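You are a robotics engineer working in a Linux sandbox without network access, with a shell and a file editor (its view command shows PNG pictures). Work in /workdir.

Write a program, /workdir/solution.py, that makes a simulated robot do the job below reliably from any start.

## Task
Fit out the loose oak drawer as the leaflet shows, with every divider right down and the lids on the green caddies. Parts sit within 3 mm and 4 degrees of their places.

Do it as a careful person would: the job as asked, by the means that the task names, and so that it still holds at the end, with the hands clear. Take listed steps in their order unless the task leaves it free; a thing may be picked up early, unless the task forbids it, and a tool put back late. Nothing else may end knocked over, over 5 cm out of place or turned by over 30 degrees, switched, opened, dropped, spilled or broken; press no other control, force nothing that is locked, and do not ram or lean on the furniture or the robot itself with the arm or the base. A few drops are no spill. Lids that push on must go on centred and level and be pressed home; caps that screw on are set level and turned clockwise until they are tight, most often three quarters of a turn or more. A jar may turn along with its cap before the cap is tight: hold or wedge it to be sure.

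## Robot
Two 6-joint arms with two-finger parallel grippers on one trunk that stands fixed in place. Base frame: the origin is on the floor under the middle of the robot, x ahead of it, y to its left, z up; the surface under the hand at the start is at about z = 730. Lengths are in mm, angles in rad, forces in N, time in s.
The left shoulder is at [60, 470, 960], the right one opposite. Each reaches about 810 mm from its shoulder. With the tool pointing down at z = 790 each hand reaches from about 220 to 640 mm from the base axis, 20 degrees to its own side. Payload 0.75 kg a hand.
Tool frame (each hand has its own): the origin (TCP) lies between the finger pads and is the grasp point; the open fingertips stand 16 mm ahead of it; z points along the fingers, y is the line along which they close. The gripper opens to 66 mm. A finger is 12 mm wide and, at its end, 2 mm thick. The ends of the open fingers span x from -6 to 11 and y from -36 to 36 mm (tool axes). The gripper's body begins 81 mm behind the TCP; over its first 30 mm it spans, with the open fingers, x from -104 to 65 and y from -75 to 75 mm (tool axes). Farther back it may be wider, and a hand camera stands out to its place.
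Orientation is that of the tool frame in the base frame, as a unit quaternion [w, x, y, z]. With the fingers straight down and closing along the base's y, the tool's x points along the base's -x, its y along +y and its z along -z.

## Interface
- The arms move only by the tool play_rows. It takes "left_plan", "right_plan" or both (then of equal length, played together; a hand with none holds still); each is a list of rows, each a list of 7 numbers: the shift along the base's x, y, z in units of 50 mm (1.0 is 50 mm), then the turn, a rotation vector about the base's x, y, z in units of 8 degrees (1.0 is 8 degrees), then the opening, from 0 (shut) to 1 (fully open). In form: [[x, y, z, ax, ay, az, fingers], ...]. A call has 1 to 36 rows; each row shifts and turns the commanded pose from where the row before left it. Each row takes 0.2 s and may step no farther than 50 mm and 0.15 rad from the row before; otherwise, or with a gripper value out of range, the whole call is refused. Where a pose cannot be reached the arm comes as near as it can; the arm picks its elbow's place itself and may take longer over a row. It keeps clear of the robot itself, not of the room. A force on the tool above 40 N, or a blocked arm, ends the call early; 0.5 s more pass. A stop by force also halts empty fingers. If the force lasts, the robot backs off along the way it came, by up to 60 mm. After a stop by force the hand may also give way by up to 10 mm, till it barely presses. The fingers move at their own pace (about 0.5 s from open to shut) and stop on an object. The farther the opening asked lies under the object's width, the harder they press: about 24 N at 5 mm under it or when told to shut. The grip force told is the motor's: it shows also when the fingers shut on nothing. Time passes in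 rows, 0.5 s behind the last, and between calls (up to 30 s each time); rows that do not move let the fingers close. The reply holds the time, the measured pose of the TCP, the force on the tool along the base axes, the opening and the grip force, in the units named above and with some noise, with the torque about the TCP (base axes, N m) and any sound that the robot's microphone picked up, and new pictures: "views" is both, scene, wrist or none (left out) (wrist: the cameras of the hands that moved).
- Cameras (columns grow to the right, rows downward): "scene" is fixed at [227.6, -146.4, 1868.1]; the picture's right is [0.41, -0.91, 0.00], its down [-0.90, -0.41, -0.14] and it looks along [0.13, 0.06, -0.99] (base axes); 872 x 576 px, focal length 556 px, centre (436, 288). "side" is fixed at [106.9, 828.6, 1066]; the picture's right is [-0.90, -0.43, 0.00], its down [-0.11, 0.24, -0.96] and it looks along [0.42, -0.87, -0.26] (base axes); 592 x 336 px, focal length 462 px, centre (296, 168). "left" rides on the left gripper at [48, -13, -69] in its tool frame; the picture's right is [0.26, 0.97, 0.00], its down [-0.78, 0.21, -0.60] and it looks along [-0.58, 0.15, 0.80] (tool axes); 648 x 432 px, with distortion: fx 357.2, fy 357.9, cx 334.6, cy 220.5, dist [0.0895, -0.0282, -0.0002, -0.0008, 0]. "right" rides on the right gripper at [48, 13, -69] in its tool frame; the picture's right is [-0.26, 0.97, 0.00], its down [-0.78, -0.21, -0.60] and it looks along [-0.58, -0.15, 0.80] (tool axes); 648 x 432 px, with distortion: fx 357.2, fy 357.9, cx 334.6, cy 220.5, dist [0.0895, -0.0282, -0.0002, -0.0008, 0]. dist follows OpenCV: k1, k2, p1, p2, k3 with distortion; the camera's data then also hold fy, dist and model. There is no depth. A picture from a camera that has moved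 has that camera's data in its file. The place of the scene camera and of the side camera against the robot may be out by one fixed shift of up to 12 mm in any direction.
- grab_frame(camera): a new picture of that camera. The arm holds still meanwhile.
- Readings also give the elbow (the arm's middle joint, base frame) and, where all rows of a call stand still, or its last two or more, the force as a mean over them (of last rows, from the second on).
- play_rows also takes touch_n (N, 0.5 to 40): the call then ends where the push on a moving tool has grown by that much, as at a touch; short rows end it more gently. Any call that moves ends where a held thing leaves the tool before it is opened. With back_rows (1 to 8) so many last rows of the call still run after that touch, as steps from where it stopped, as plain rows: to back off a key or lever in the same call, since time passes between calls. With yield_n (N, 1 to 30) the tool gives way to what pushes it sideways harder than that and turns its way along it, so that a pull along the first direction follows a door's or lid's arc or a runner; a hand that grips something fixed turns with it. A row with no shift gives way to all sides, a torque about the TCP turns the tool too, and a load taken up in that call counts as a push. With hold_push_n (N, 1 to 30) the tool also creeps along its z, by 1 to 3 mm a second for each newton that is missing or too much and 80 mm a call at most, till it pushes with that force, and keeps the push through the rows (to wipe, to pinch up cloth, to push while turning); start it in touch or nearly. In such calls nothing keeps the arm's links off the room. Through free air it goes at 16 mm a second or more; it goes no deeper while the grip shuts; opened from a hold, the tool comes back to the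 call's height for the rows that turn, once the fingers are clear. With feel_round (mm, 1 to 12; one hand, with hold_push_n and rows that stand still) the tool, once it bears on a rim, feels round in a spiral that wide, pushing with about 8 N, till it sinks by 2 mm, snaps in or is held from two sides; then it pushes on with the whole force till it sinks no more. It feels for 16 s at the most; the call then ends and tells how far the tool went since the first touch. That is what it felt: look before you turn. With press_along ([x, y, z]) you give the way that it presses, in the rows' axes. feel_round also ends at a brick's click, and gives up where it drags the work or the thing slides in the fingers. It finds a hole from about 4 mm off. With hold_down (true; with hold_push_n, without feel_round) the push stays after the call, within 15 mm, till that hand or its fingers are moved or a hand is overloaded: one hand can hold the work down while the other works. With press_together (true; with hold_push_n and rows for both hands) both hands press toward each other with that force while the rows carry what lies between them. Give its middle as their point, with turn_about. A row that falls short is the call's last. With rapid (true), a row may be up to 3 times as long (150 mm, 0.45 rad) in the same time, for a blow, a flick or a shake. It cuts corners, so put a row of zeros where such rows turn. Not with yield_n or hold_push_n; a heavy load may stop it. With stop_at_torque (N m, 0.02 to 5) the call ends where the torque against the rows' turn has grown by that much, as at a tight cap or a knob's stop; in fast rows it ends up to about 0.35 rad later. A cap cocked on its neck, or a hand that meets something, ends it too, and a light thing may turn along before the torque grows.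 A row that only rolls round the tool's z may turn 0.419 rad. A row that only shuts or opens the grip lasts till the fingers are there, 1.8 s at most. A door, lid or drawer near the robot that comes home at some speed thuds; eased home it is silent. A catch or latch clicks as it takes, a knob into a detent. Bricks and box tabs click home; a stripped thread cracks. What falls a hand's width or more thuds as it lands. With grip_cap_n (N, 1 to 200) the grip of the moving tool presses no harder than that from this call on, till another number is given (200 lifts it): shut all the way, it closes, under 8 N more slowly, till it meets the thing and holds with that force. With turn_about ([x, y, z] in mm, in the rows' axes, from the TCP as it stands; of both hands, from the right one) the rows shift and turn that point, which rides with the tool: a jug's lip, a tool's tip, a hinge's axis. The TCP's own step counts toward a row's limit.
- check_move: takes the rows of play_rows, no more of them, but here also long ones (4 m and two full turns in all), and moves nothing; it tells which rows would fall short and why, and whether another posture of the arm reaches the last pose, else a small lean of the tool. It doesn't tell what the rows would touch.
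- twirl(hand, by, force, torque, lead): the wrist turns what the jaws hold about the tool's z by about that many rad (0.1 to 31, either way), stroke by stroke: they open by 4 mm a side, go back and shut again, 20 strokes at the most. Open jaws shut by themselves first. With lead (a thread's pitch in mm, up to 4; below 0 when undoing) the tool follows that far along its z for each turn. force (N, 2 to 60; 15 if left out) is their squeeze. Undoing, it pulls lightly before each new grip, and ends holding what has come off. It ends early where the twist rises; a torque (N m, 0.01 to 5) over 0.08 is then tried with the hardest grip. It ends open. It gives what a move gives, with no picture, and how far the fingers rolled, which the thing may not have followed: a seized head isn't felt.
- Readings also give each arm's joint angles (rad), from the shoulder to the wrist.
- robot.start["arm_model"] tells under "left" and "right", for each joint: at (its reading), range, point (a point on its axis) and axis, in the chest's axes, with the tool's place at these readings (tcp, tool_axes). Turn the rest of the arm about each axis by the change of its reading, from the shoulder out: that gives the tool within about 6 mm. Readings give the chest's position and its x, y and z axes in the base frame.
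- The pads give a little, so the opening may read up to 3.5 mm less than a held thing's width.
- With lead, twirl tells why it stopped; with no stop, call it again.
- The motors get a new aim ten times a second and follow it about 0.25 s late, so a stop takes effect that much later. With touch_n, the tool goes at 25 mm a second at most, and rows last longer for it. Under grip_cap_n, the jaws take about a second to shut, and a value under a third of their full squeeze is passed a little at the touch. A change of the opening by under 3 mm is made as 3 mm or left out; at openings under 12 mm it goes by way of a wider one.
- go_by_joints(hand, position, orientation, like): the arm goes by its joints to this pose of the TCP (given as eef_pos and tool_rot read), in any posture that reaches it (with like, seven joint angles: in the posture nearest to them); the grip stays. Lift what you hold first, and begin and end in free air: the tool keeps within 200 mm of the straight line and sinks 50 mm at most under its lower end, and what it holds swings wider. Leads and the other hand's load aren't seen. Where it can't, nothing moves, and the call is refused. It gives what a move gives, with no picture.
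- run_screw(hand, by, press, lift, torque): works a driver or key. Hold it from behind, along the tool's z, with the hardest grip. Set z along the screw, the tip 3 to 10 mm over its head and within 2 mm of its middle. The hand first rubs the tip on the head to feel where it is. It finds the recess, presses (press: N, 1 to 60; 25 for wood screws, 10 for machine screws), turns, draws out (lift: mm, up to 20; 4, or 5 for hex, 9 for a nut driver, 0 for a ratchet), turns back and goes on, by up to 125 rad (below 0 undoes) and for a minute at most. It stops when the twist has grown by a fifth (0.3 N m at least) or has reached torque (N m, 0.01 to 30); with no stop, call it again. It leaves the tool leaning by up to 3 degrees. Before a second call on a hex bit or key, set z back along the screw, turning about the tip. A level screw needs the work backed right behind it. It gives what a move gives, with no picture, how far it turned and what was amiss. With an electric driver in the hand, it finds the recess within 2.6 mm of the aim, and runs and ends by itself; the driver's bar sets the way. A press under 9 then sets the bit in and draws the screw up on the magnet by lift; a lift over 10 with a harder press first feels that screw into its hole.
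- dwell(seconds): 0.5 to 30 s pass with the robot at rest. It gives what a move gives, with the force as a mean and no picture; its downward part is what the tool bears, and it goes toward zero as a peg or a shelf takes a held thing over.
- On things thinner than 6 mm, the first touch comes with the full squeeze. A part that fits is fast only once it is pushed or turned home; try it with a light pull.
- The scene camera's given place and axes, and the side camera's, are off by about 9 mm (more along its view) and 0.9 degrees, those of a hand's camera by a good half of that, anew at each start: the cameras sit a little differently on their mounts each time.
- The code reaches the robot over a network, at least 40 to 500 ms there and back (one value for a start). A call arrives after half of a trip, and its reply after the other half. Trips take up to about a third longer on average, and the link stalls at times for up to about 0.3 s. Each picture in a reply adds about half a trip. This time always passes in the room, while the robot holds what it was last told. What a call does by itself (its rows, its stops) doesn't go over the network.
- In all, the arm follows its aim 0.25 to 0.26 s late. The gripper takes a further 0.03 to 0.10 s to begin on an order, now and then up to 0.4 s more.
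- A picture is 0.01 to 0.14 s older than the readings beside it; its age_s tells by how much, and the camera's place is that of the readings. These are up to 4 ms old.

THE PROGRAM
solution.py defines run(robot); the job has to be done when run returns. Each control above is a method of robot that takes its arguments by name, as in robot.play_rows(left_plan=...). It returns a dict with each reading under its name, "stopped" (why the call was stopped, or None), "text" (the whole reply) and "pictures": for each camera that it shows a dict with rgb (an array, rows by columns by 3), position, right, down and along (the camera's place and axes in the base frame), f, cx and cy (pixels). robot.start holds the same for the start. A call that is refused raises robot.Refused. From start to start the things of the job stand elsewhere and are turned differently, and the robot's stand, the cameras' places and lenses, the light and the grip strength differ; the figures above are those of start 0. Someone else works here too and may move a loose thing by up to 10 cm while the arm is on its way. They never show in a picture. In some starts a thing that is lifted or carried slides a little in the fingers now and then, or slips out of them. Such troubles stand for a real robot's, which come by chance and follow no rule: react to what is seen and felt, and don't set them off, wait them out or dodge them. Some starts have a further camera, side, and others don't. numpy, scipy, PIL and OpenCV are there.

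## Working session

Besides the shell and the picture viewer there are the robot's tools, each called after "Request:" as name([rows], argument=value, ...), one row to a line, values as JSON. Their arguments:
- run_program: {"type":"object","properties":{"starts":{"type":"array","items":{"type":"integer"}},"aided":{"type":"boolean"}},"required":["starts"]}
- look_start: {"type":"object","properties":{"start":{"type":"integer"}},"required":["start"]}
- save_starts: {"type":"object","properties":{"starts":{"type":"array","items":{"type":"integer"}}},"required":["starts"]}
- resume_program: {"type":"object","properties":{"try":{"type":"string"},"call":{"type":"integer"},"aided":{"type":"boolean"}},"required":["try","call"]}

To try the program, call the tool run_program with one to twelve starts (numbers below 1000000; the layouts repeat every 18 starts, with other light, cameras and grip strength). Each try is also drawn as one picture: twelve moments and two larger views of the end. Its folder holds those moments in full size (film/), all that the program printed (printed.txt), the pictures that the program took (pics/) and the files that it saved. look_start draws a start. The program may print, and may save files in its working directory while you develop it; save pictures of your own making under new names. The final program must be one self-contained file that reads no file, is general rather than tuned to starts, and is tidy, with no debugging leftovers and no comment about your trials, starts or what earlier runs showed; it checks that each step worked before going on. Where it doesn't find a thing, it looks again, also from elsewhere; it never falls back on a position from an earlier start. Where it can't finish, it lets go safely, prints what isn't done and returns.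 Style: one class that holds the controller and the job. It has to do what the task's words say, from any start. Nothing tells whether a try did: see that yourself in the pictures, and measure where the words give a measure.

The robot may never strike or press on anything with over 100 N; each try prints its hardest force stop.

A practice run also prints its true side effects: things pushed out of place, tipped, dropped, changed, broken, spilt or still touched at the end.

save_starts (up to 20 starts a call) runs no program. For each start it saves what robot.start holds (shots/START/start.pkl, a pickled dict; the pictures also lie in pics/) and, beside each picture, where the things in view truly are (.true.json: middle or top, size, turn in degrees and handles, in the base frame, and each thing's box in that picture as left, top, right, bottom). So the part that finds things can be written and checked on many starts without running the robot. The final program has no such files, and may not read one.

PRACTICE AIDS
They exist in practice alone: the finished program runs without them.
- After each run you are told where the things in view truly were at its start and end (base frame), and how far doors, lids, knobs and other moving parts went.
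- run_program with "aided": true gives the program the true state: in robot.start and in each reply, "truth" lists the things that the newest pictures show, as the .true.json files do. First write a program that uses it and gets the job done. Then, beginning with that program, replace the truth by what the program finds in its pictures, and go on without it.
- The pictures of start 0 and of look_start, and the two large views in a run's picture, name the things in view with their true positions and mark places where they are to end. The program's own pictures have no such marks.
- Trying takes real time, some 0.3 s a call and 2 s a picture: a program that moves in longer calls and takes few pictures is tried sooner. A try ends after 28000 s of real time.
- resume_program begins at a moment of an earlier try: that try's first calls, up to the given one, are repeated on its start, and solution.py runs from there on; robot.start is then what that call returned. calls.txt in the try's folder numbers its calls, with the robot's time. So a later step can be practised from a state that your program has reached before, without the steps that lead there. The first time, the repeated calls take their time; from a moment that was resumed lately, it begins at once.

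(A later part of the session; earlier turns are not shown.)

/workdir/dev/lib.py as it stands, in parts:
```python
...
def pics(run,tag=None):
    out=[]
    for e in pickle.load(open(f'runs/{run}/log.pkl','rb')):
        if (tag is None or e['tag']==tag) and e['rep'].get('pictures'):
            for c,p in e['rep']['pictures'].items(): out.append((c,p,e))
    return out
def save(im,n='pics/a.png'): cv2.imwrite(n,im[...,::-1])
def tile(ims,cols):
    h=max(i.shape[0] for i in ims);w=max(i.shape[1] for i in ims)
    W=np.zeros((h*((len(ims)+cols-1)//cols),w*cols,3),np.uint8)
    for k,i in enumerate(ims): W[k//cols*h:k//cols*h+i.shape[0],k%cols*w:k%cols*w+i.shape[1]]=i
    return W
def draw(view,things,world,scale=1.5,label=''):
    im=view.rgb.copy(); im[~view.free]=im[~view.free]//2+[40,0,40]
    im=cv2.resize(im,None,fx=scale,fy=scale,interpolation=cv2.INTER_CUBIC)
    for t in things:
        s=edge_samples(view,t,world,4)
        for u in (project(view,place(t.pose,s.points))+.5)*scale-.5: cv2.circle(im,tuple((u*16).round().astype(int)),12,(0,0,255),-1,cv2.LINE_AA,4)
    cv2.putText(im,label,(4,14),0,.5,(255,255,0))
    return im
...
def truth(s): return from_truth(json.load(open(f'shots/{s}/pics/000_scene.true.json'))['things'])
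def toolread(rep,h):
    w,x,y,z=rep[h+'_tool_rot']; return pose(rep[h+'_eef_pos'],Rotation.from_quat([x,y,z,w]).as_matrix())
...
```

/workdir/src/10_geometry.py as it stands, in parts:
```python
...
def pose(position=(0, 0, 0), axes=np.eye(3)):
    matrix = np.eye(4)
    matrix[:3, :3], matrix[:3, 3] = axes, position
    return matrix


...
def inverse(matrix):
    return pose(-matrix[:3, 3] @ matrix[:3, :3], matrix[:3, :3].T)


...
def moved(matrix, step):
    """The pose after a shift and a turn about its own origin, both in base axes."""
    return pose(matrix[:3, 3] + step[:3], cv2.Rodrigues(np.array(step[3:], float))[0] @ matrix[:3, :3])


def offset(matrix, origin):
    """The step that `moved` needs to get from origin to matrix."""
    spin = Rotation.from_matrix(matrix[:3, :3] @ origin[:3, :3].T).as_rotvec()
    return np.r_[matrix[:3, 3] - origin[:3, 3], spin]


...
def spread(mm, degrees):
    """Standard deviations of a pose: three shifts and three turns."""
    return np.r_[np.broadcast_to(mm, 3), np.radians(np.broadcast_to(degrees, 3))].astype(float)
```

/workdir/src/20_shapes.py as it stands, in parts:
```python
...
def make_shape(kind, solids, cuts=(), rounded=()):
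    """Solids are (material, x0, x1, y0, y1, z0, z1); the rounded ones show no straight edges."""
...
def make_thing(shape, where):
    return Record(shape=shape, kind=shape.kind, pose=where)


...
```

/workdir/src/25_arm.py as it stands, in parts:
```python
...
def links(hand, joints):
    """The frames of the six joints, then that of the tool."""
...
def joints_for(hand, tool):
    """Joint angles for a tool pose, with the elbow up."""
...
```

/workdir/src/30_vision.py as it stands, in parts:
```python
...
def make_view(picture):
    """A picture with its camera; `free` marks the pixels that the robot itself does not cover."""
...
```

View /workdir/pics/a.png

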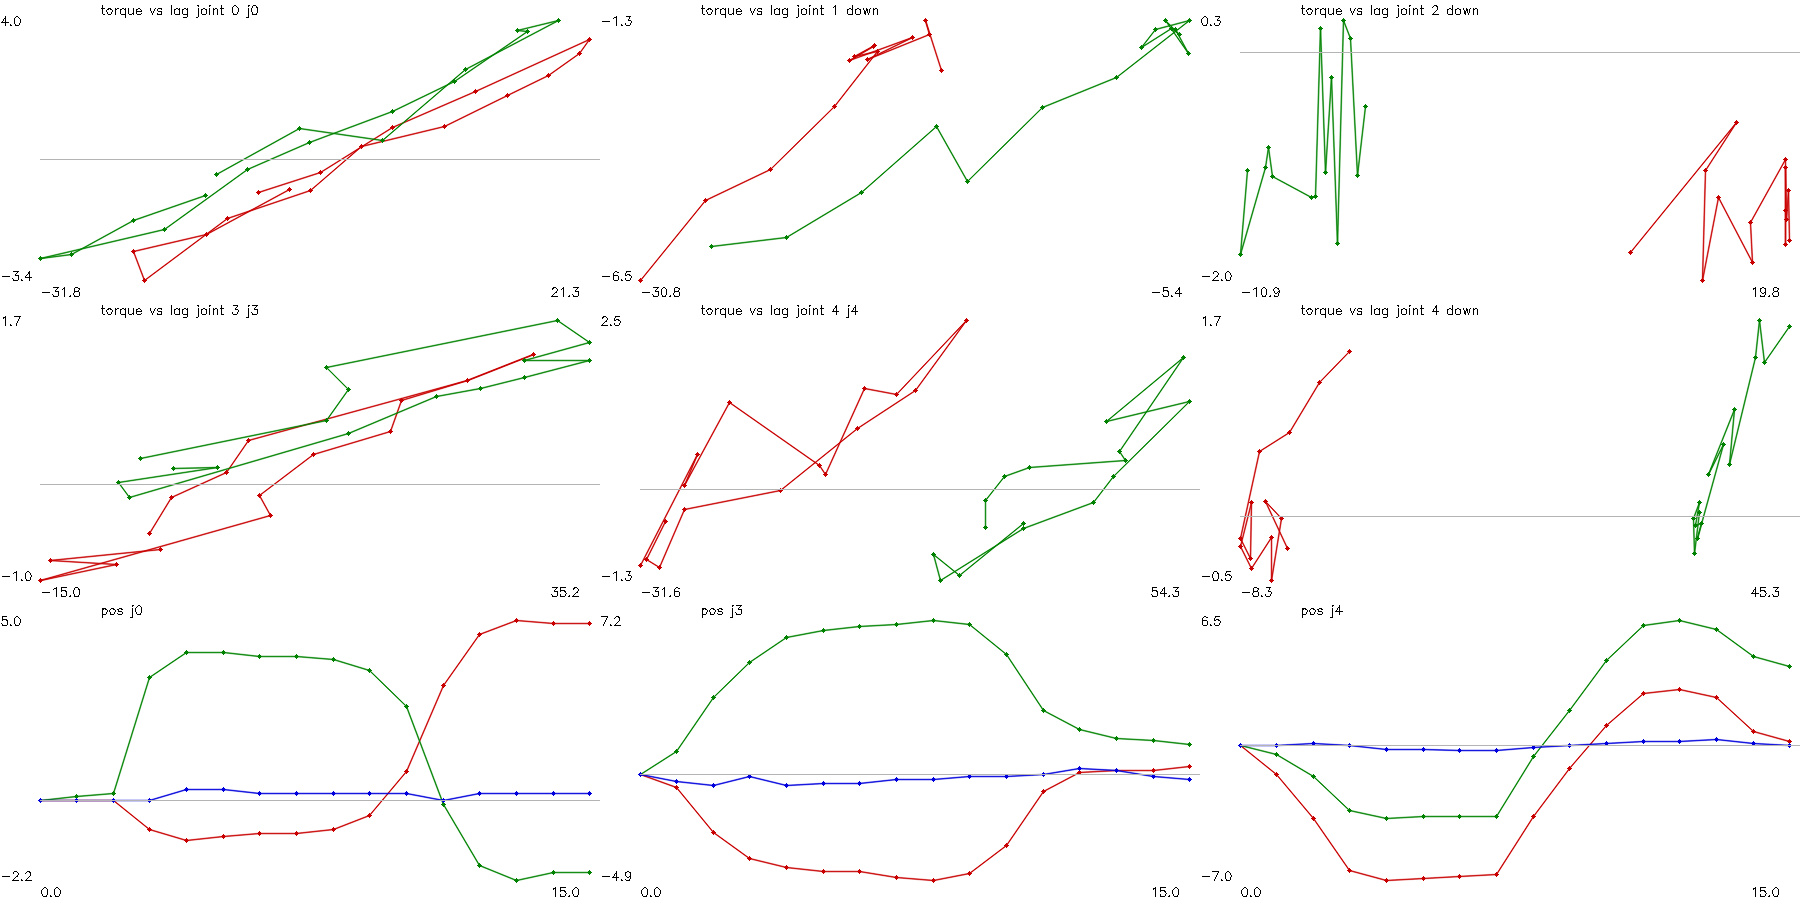

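```bash
cd /workdir
cat > dev/t17.py <<'E'
exec(open('dev/lib.py').read())
C=[o for o in pickle.load(open('dev/cal3.pkl','rb')) if o['a']>.6]
def model(h,q,e,M):
    tool=pose(e[6:9])@links(h,q+e[:6])[-1]
    return tool,tool@moved(M,e[9:])
for s in (14,2):
  for h in SIDE:
    D=[o for o in C if o['s']==s and o['h']==h]
    P=[(p,e) for c,p,e in pics('003_start%d'%s,'cal') if c==h]
    M0=inverse(toolread(P[0][1]['rep'],h))@make_view(P[0][0]).pose
    e=np.zeros(15); S=np.diag(np.r_[np.array([.02,.025,.03,.05,.05,.04]),spread(8,0)[:3],spread(7,1)]**2)
    hist=[]
    for o in D:
        q=joints_for(h,o['T']); e0=e.copy()
        inn=offset(o['v'].pose,model(h,q,e,M0)[1])
        for it in range(2):
            cam=model(h,q,e,M0)[1]
            H=np.array([offset(model(h,q,e+d,M0)[1],cam)/1e-5 for d in np.eye(15)*1e-5]).T
            R=o['v'].covariance*4+np.diag(spread(.5,.1)**2)
            K=S@H.T@np.linalg.inv(H@S@H.T+R)
            e=e0+K@(offset(o['v'].pose,cam)+H@(e-e0))
        S=S-K@H@S; hist.append((e.copy(),inn))
    print(s,h,'final',e*np.r_[[1e3]*6,[1]*6,[1e3]*3],'find_mount',D[0]['M'][:3,3]-M0[:3,3])
    for n in (1,2,3,4,5,7,10,15):
        err=np.array([offset(model(h,joints_for(h,o['T']),hist[n-1][0],M0)[0],model(h,joints_for(h,o['T']),e,M0)[0]) for o in D])
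        print('  ',n,'tcp rms',np.sqrt((err**2).mean(0))*[1,1,1,57,57,57],'mount err',hist[n-1][0][9:12]-e[9:12],'next inn',hist[n][1]*[1,1,1,57,57,57])
E
python3 dev/t17.py
```

```text
14 left final [-12.35  -3.83  -1.9   40.3   -4.2   20.16  -1.78   1.6   -1.17  -1.24  -2.41  -9.03  -8.64   0.91  -2.01] find_mount [ -1.31  -1.6  -11.34]
   1 tcp rms [0.92 3.53 7.43 0.37 0.29 0.45] mount err [0.96 2.15 7.2 ] next inn [0.45 0.77 0.48 0.51 0.55 0.17]
   2 tcp rms [1.09 3.65 7.26 0.11 0.14 0.21] mount err [0.1  2.19 6.91] next inn [ 1.37  0.86  2.35 -0.23 -0.03 -0.11]
   3 tcp rms [1.41 1.34 4.71 0.07 0.04 0.19] mount err [-0.19  0.7   3.39] next inn [-1.79  2.07 -1.32  0.16 -0.15  0.28]
   4 tcp rms [0.79 0.39 0.98 0.04 0.09 0.04] mount err [ 0.34  0.56 -0.1 ] next inn [ 0.48 -0.89 -0.93  0.29  0.24  0.  ]
   5 tcp rms [0.32 0.33 2.14 0.04 0.07 0.03] mount err [-0.04  0.36  1.3 ] next inn [ 1.97 -1.1   1.48  0.05  0.47 -0.  ]
   7 tcp rms [0.13 0.33 1.67 0.03 0.04 0.02] mount err [-0.18  0.33  0.74] next inn [ 0.39  0.43 -1.09 -0.09  0.14  0.11]
   10 tcp rms [0.17 0.25 0.71 0.04 0.01 0.04] mount err [-0.11  0.16 -0.27] next inn [-0.94  0.14 -1.62 -0.1  -0.21  0.09]
   15 tcp rms [0.08 0.2  0.77 0.01 0.01 0.02] mount err [-0.06  0.03  0.28] next inn [ 0.04  0.43 -0.79 -0.16 -0.11 -0.09]
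14 right final [ -2.73  -5.     6.13   9.98  25.68 -31.13   6.37  -0.25  -0.05  -7.93   1.83   3.9   -3.03   3.61  -4.52] find_mount [-8.21  2.52  1.67]
   1 tcp rms [3.29 2.45 2.34 0.13 0.38 0.22] mount err [ 3.21 -2.63 -3.49] next inn [-1.2   0.74 -1.19  0.06  0.27  0.18]
   2 tcp rms [0.44 3.57 1.02 0.23 0.11 0.06] mount err [ 0.96 -3.87 -1.08] next inn [ 1.54 -0.01  0.47 -0.01 -0.01  0.05]
   3 tcp rms [0.19 1.56 1.84 0.26 0.13 0.06] mount err [ 0.3  -1.71 -1.92] next inn [ 1.06  0.27  0.98  0.04  0.43 -0.03]
   4 tcp rms [0.49 0.96 0.86 0.04 0.07 0.1 ] mount err [-0.69 -1.01 -1.12] next inn [ 1.53  0.31  0.08 -0.04  0.02  0.01]
   5 tcp rms [0.46 0.13 0.06 0.04 0.08 0.09] mount err [-0.35 -0.1  -0.22] next inn [-0.12 -0.35 -0.37  0.15  0.11  0.05]
   7 tcp rms [0.55 0.23 0.22 0.02 0.02 0.02] mount err [-0.12  0.06 -0.26] next inn [-0.03 -0.37 -0.21  0.14 -0.04  0.  ]
   10 tcp rms [0.92 0.37 0.18 0.07 0.05 0.05] mount err [-0.05  0.3  -0.33] next inn [-0.51  0.15 -0.49 -0.03 -0.1  -0.03]
   15 tcp rms [0.64 0.28 0.11 0.06 0.03 0.03] mount err [-0.1   0.33 -0.15] next inn [ 0.43 -0.01 -0.    0.08  0.02  0.  ]
2 left final [ 16.41   3.89  -1.87 -52.32  35.93 -39.02   6.35  -2.14   1.16   8.19  -5.94  -2.95   0.91   2.87   6.39] find_mount [ 8.66 -6.54 -5.54]
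   1 tcp rms [4.15 6.06 3.59 0.14 0.12 0.21] mount err [-7.24  5.9   1.04] next inn [ -2.54 -12.87  -0.65   0.49  -0.    -0.03]
   2 tcp rms [0.33 0.75 0.88 0.04 0.03 0.23] mount err [-0.62  0.28  0.41] next inn [-0.43  0.75  0.17 -0.17  0.06 -0.11]
   3 tcp rms [0.29 0.39 1.76 0.03 0.04 0.13] mount err [-0.72 -0.41  1.41] next inn [ 1.03  0.14  0.4  -0.02  0.26  0.01]
   4 tcp rms [0.1  0.22 1.47 0.03 0.01 0.14] mount err [-0.55 -0.12  1.02] next inn [-0.62 -0.03 -0.09 -0.04  0.02 -0.01]
   5 tcp rms [0.21 0.22 0.93 0.03 0.01 0.07] mount err [-0.44  0.    0.49] next inn [ 0.54  0.23 -0.33 -0.01  0.13 -0.04]
   7 tcp rms [0.14 0.19 0.82 0.03 0.02 0.04] mount err [-0.42  0.09  0.48] next inn [-0.31 -0.22 -0.02  0.18 -0.13  0.01]
   10 tcp rms [0.21 0.17 0.92 0.01 0.02 0.08] mount err [-0.49  0.21  0.56] next inn [-0.19 -0.36  0.42  0.06 -0.15 -0.02]
   15 tcp rms [0.04 0.09 0.2  0.01 0.01 0.02] mount err [-0.15  0.13 -0.05] next inn [-0.55  0.42 -0.49 -0.12 -0.19  0.  ]
2 right final [ 13.7    9.46  -8.28 -53.77  50.58  35.28   6.18   2.53   0.26   1.17  -0.33   0.83   7.     1.54   8.78] find_mount [ 1.4  -1.13 -2.25]
   1 tcp rms [2.51 4.66 2.39 0.37 0.15 0.42] mount err [-1.36  2.36 -1.12] next inn [ 1.52  2.79 -0.27 -0.38  0.08  0.11]
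   2 tcp rms [2.45 1.07 1.08 0.26 0.49 0.16] mount err [-2.03  0.62  0.65] next inn [-0.56  0.25  1.53  0.14 -0.17 -0.04]
   3 tcp rms [0.67 1.   2.09 0.29 0.39 0.16] mount err [ 0.63 -0.39 -0.98] next inn [-2.55 -0.1   3.12 -0.89 -0.11  0.22]
   4 tcp rms [0.29 1.47 0.47 0.15 0.04 0.07] mount err [-0.33  1.73  0.35] next inn [-3.1   1.34 -0.67 -0.14 -0.47 -0.03]
   5 tcp rms [0.71 0.44 1.72 0.02 0.04 0.04] mount err [ 0.18 -0.3  -1.21] next inn [ 0.38  0.22  0.77 -0.04  0.12 -0.05]
   7 tcp rms [0.45 0.41 0.94 0.02 0.02 0.04] mount err [ 0.1  -0.39 -0.75] next inn [-0.05  0.08  0.7  -0.    0.01 -0.02]
   10 tcp rms [0.37 0.23 0.47 0.02 0.02 0.05] mount err [ 0.01 -0.21 -0.46] next inn [ 0.45  0.31  0.5   0.03 -0.04 -0.04]
   15 tcp rms [0.22 0.23 0.22 0.01 0.04 0.04] mount err [-0.   -0.2  -0.26] next inn [ 0.21 -0.19 -0.09 -0.08  0.01  0.07]
```

```bash
cd /workdir && cat > dev/t18.py <<'E'
exec(open('dev/lib.py').read())
C=pickle.load(open('dev/cal3.pkl','rb'))
B=[(UNKNOWN,219,289,-360,-170,-9,55),(UNKNOWN,232,276,-255,-200,55,220),(UNKNOWN,236,272,-335,-295,55,200),(UNKNOWN,215,260,-130,250,-9,100),(UNKNOWN,245,360,-130,250,100,270)]
sh=make_shape('x',B)
W=truth(14); board=[t for t in W if t.kind=='board'][0]
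t=make_thing(sh,board.pose)
ims=[]
for k in (92,102,105,107,108,110):
    v=C[k]['v']; v.free[:]=True; ims.append(draw(v,[t],[t],1))
for s in (14,3,9):
    st=pickle.load(open(f'shots/{s}/start.pkl','rb')); board=[t for t in truth(s) if t.kind=='board'][0]; t=make_thing(sh,board.pose)
    c='side' if 'side' in st['pictures'] else 'scene'
    v=make_view(st['pictures'][c]); ims.append(draw(v,[t,board],[t,board],648/v.rgb.shape[1]))
save(tile(ims,3))
E
python3 dev/t18.py
```

```text
(no output)
```

View /workdir/pics/a.png

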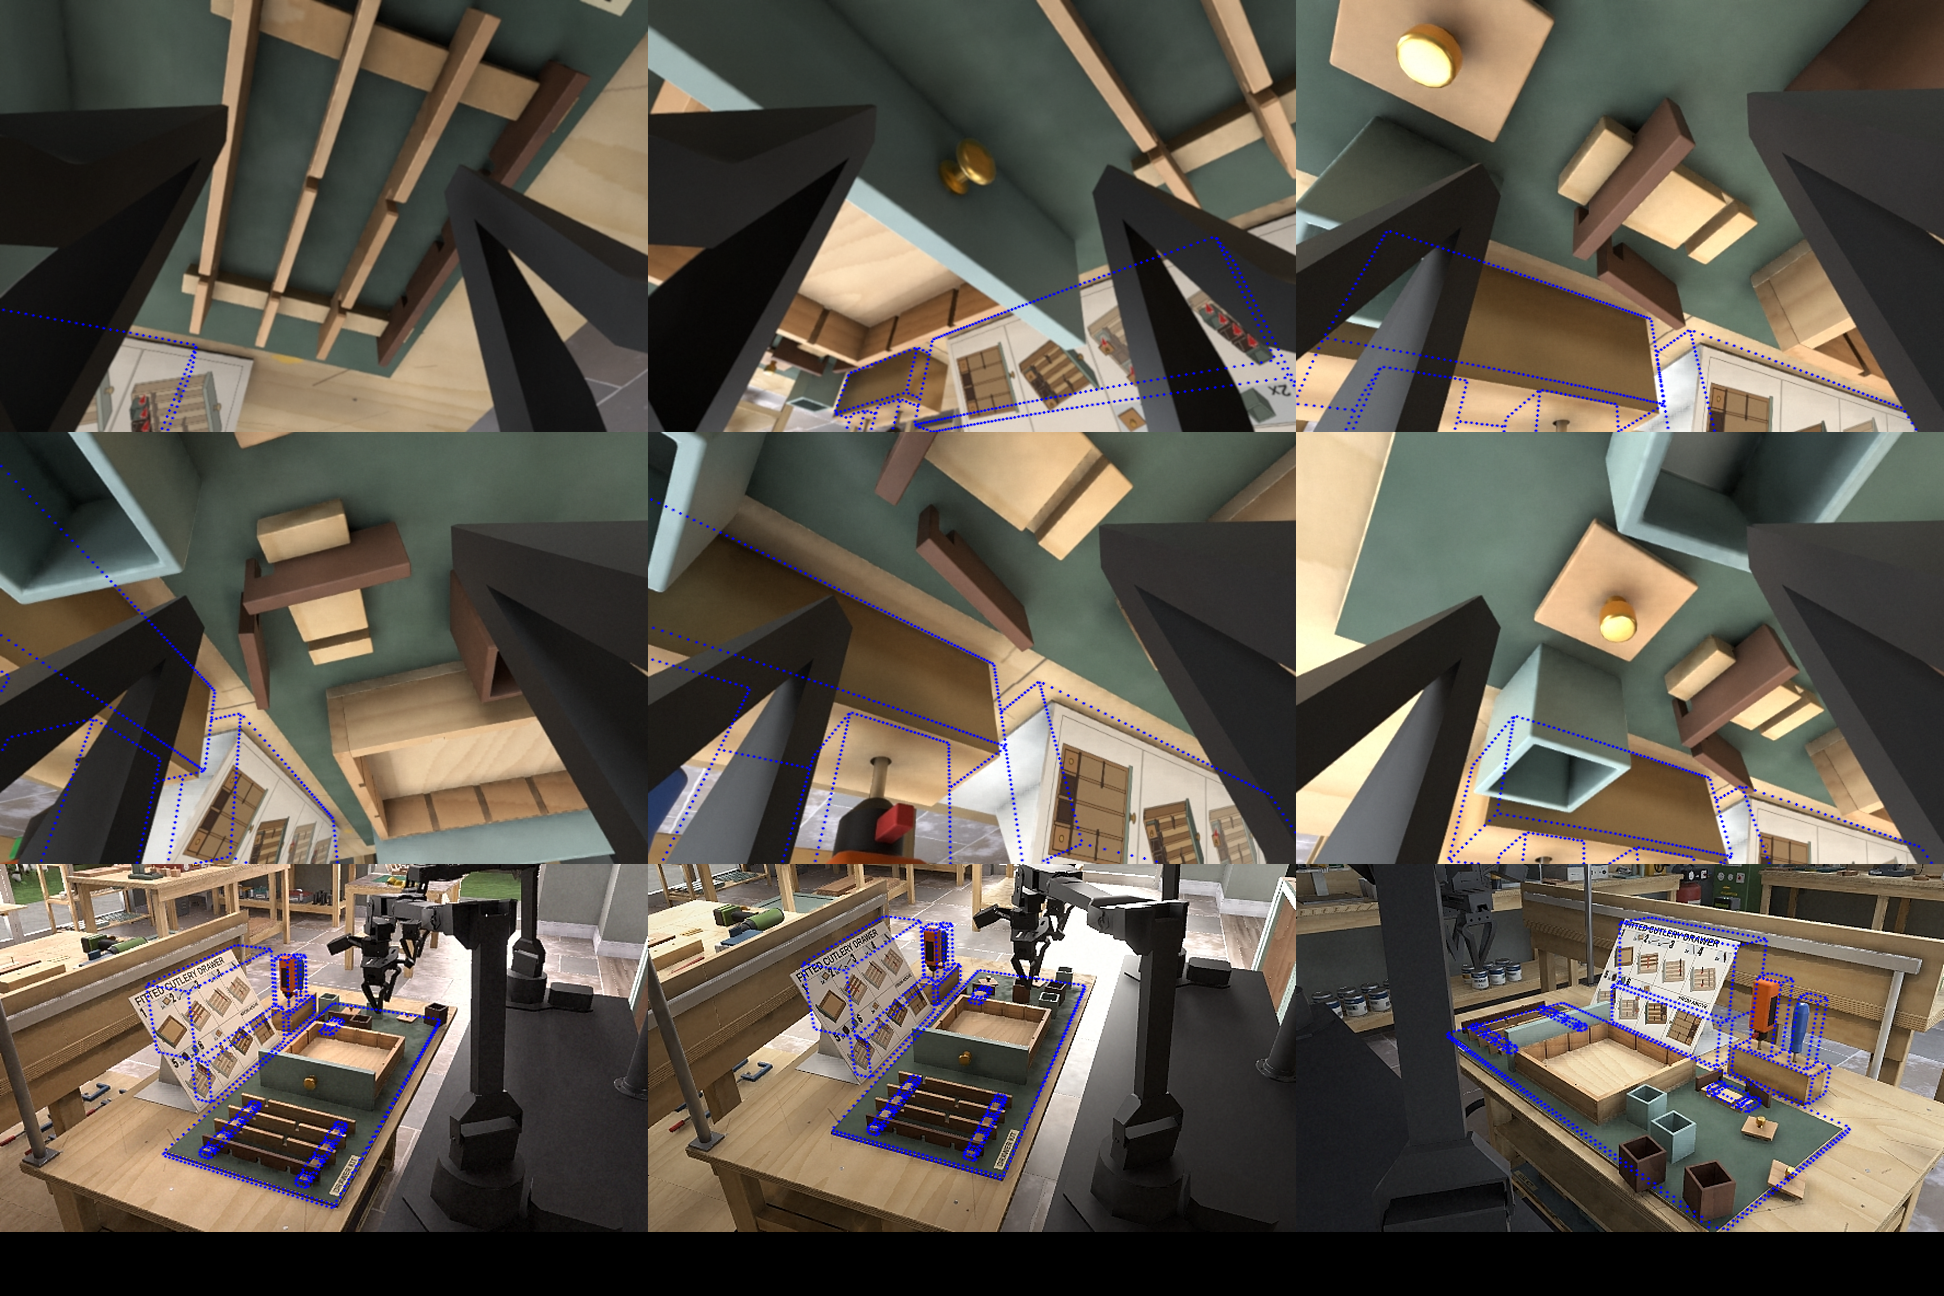

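```bash
cd /workdir; ls; ls dev src runs; wc -l src/*.py; cat src/10_geometry.py src/20_shapes.py
```

```text
dev
pics
runs
shots
solution.py
src
start0
dev:
base.py
bundle.py
cal1.pkl
cal2.pkl
cal3.pkl
e1.py
e2.py
e3.py
e4.py
e5.py
e6.py
lib.py
mont.py
t1.py
t10.py
t11.py
t12.py
t13.py
t14.py
t15.py
t16.py
t17.py
t18.py
t2.py
t3.py
t4.py
t5.py
t6.py
t7.py
t8.py
t9.py
vis0.py

runs:
002_start0
003_start14
003_start2
004_start2
005_start14
006_start14
006_start2
007_start0
008_start0

src:
10_geometry.py
20_shapes.py
25_arm.py
30_vision.py
   52 src/10_geometry.py
  138 src/20_shapes.py
   76 src/25_arm.py
  228 src/30_vision.py
  494 total
import itertools
from types import SimpleNamespace as Record

import cv2
import numpy as np
from scipy.spatial.transform import Rotation

# ---------------------------------------------------------------- poses (4 x 4 matrices, mm)

X, Y, Z = np.eye(3)


def pose(position=(0, 0, 0), axes=np.eye(3)):
    matrix = np.eye(4)
    matrix[:3, :3], matrix[:3, 3] = axes, position
    return matrix


def turn(axis, degrees):
    """The pose that turns about an axis through the origin."""
    return pose(axes=cv2.Rodrigues(np.asarray(axis, float) * np.radians(degrees))[0])


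def inverse(matrix):
    return pose(-matrix[:3, 3] @ matrix[:3, :3], matrix[:3, :3].T)


def place(matrix, points):
    """Points of a frame in the frame's parent; the matrix may be a stack."""
    return points @ np.swapaxes(matrix[..., :3, :3], -1, -2) + (
        matrix[:3, 3] if matrix.ndim == 2 else matrix[..., None, :3, 3])


def moved(matrix, step):
    """The pose after a shift and a turn about its own origin, both in base axes."""
    return pose(matrix[:3, 3] + step[:3], cv2.Rodrigues(np.array(step[3:], float))[0] @ matrix[:3, :3])


def offset(matrix, origin):
    """The step that `moved` needs to get from origin to matrix."""
    spin = Rotation.from_matrix(matrix[:3, :3] @ origin[:3, :3].T).as_rotvec()
    return np.r_[matrix[:3, 3] - origin[:3, 3], spin]


def unit(vectors):
    return vectors / np.maximum(np.linalg.norm(vectors, axis=-1, keepdims=True), 1e-9)


def spread(mm, degrees):
    """Standard deviations of a pose: three shifts and three turns."""
    return np.r_[np.broadcast_to(mm, 3), np.radians(np.broadcast_to(degrees, 3))].astype(float)


# ---------------------------------------------------------------- the things, as unions of boxes

OAK, PLY, WALNUT, PAINT, FELT, BRASS, UNKNOWN = range(7)
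TOP_COLOUR = np.array([[215, 172, 132], [222, 195, 155], [118, 82, 74], [160, 190, 190],
                       [78, 98, 88], [215, 175, 70], [128, 128, 128]], float)
SIDE_COLOUR = np.array([[150, 108, 70], [150, 120, 80], [62, 40, 35], [92, 114, 108],
                        [120, 105, 75], [170, 120, 35], [128, 128, 128]], float)

BOARD_TOP = 739.0        # height of the kit board, the plane that all measuring refers to
BOARD_THICK = 9.0
FLOOR, RIM = 10.0, 55.0  # the drawer's floor and the top of its walls, over its underside
LANES = (-65.0, 0.0, 65.0)
SHORT_ROW, LONG_ROW, CELL_ROW = 30.0, -74.0, -106.5
GROOVE = 4.6             # half the width of grooves and notches


def carve(boxes, cut):
    """What is left of boxes (rows of low and high corner) outside the cut."""
    left = []
    for box in boxes:
        if (np.minimum(box[1], cut[1]) <= np.maximum(box[0], cut[0])).any():
            left.append(box)
            continue
        box = box.copy()
        for axis in (2, 0, 1):
            for side, sticks_out in enumerate((box[0, axis] < cut[0, axis], box[1, axis] > cut[1, axis])):
                if sticks_out:
                    piece = box.copy()
                    piece[1 - side, axis] = box[side, axis] = cut[side, axis]
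                    left.append(piece)
    return left


def creases(boxes):
    """The straight edges of a union of boxes, as pairs of end points."""
    ticks = [np.unique(boxes[:, :, axis]) for axis in range(3)]
    full = np.zeros([len(t) + 1 for t in ticks], int)
    for box in boxes:
        full[tuple(slice(*np.searchsorted(ticks[a], box[:, a]) + 1) for a in range(3))] = 1
    edges = []
    for a, b, c in ((0, 1, 2), (1, 2, 0), (2, 0, 1)):
        cells = full.transpose(a, b, c)
        code = cells[:, :-1, :-1] + 2 * cells[:, 1:, :-1] + 4 * cells[:, :-1, 1:] + 8 * cells[:, 1:, 1:]
        code[np.isin(code, (3, 5, 10, 12, 15))] = 0
        for j, k in zip(*np.nonzero(code.any(0))):
            changes = np.flatnonzero(np.diff(code[:, j, k]))
            for first, last in zip(changes, changes[1:]):
                if code[first + 1, j, k]:
                    edge = np.empty((2, 3))
                    edge[:, a], edge[:, b], edge[:, c] = ticks[a][[first, last]], ticks[b][j], ticks[c][k]
                    edges.append(edge)
    return np.array(edges)


def make_shape(kind, solids, cuts=(), rounded=()):
    """Solids are (material, x0, x1, y0, y1, z0, z1); the rounded ones show no straight edges."""
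    def corners(limits):
        return np.array(limits, float).reshape(3, 2).T

    boxes, materials = [], []
    for material, *limits in solids:
        pieces = [corners(limits)]
        for cut in cuts:
            pieces = carve(pieces, corners(cut))
        boxes += pieces
        materials += [material] * len(pieces)
    edges = creases(np.array(boxes))
    boxes = np.array(boxes + [corners(limits) for _, *limits in rounded])
    materials = np.array(materials + [solid[0] for solid in rounded])
    return Record(kind=kind, boxes=boxes, materials=materials, edges=edges,
                  bounds=np.array([boxes[:, 0].min(0), boxes[:, 1].max(0)]))


def divider_shape(kind, material, length, notches, z0, z1):
    return make_shape(kind, [(material, -length / 2, length / 2, -4, 4, -16, 16)],
                      [(x - GROOVE, x + GROOVE, -4, 4, z0, z1) for x in notches])


def caddy_shape(kind, material):
    return make_shape(kind, [(material, -27, 27, -27, 27, -29, 29)], [(-22, 22, -22, 22, -24, 29)])


SHAPES = {shape.kind: shape for shape in (
    make_shape("drawer",
               [(PLY, -126, 126, -135, 135, 0, FLOOR), (OAK, -138, 138, -147, -135, 0, RIM),
                (OAK, -138, 138, 135, 147, 0, RIM), (OAK, -138, -126, -135, 135, 0, RIM),
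                (OAK, 126, 138, -135, 135, 0, RIM), (PAINT, -147, 147, 147, 165, 0, 100)],
               [(x - GROOVE, x + GROOVE, -140, 140, FLOOR, RIM) for x in LANES]
               + [(-131, 131, y - GROOVE, y + GROOVE, FLOOR, RIM) for y in (SHORT_ROW, LONG_ROW)],
               [(BRASS, -14, 14, 165, 194, 44, 72)]),
    make_shape("board",
               [(FELT, -189, 189, -459, 459, -BOARD_THICK, 0), (PLY, -126, -104, 235, 440, 0, 14),
                (PLY, 89, 111, 235, 440, 0, 14), (PLY, 90, 130, -305, -205, 0, 14)],
               [(-130, 130, y - 5, y + 5, 4, 14) for y in (-285, -225, 255, 310, 365, 420)]),
    divider_shape("lane divider", OAK, 278, (-SHORT_ROW, -LONG_ROW), 0, 16),
    divider_shape("one-slot divider", OAK, 278, (-LONG_ROW,), 0, 16),
    divider_shape("long divider", WALNUT, 260, LANES, -16, 0),
    divider_shape("short divider", WALNUT, 75, (27.5,), -16, 0),
    caddy_shape("green caddy", PAINT),
    caddy_shape("walnut caddy", WALNUT),
    make_shape("lid", [(OAK, -27, 27, -27, 27, 0, 5), (OAK, -21, 21, -21, 21, -8, 0)], (),
               [(BRASS, -7.5, 7.5, -7.5, 7.5, 5, 23)]))}
TABLE = make_shape("table", [(PLY, -210, 420, -620, 640, -40, -BOARD_THICK)])


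def make_thing(shape, where):
    return Record(shape=shape, kind=shape.kind, pose=where)


def cast(things, eye, directions):
    """For rays from one point: the distance to the first surface, its material and how far it faces up."""
    count = len(directions)
    reach, material, up = np.full(count, np.inf), np.full(count, UNKNOWN), np.ones(count)
    for thing in things:
        start = place(inverse(thing.pose), eye)
        slopes = 1 / (directions @ thing.pose[:3, :3] + 1e-12)
        planes = (thing.shape.bounds - start)[:, None] * slopes
        near = np.flatnonzero((planes.min(0).max(1) < np.minimum(planes.max(0).min(1), reach))
                              & (planes.max(0).min(1) > 0))
        planes = (thing.shape.boxes - start).transpose(1, 0, 2)[:, None] * slopes[near, None]
        entries = np.minimum(*planes)
        enter, leave = entries.max(2), np.maximum(*planes).min(2)
        enter[(enter >= leave) | (enter < 0)] = np.inf
        box = enter.argmin(1)
        hit = np.flatnonzero(enter.min(1) < reach[near])
        rays, box = near[hit], box[hit]
        face = entries[hit, box].argmax(1)
        reach[rays], material[rays] = enter[hit, box], thing.shape.materials[box]
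        up[rays] = -np.sign(slopes[rays, face]) * thing.pose[2, face]
    return reach, material, up


def shade(material, up):
    """The usual colour of a surface."""
    lit = np.clip((up - 0.2) / 0.6, 0, 1)[..., None]
    return lit * TOP_COLOUR[material] + (1 - lit) * SIDE_COLOUR[material]
```

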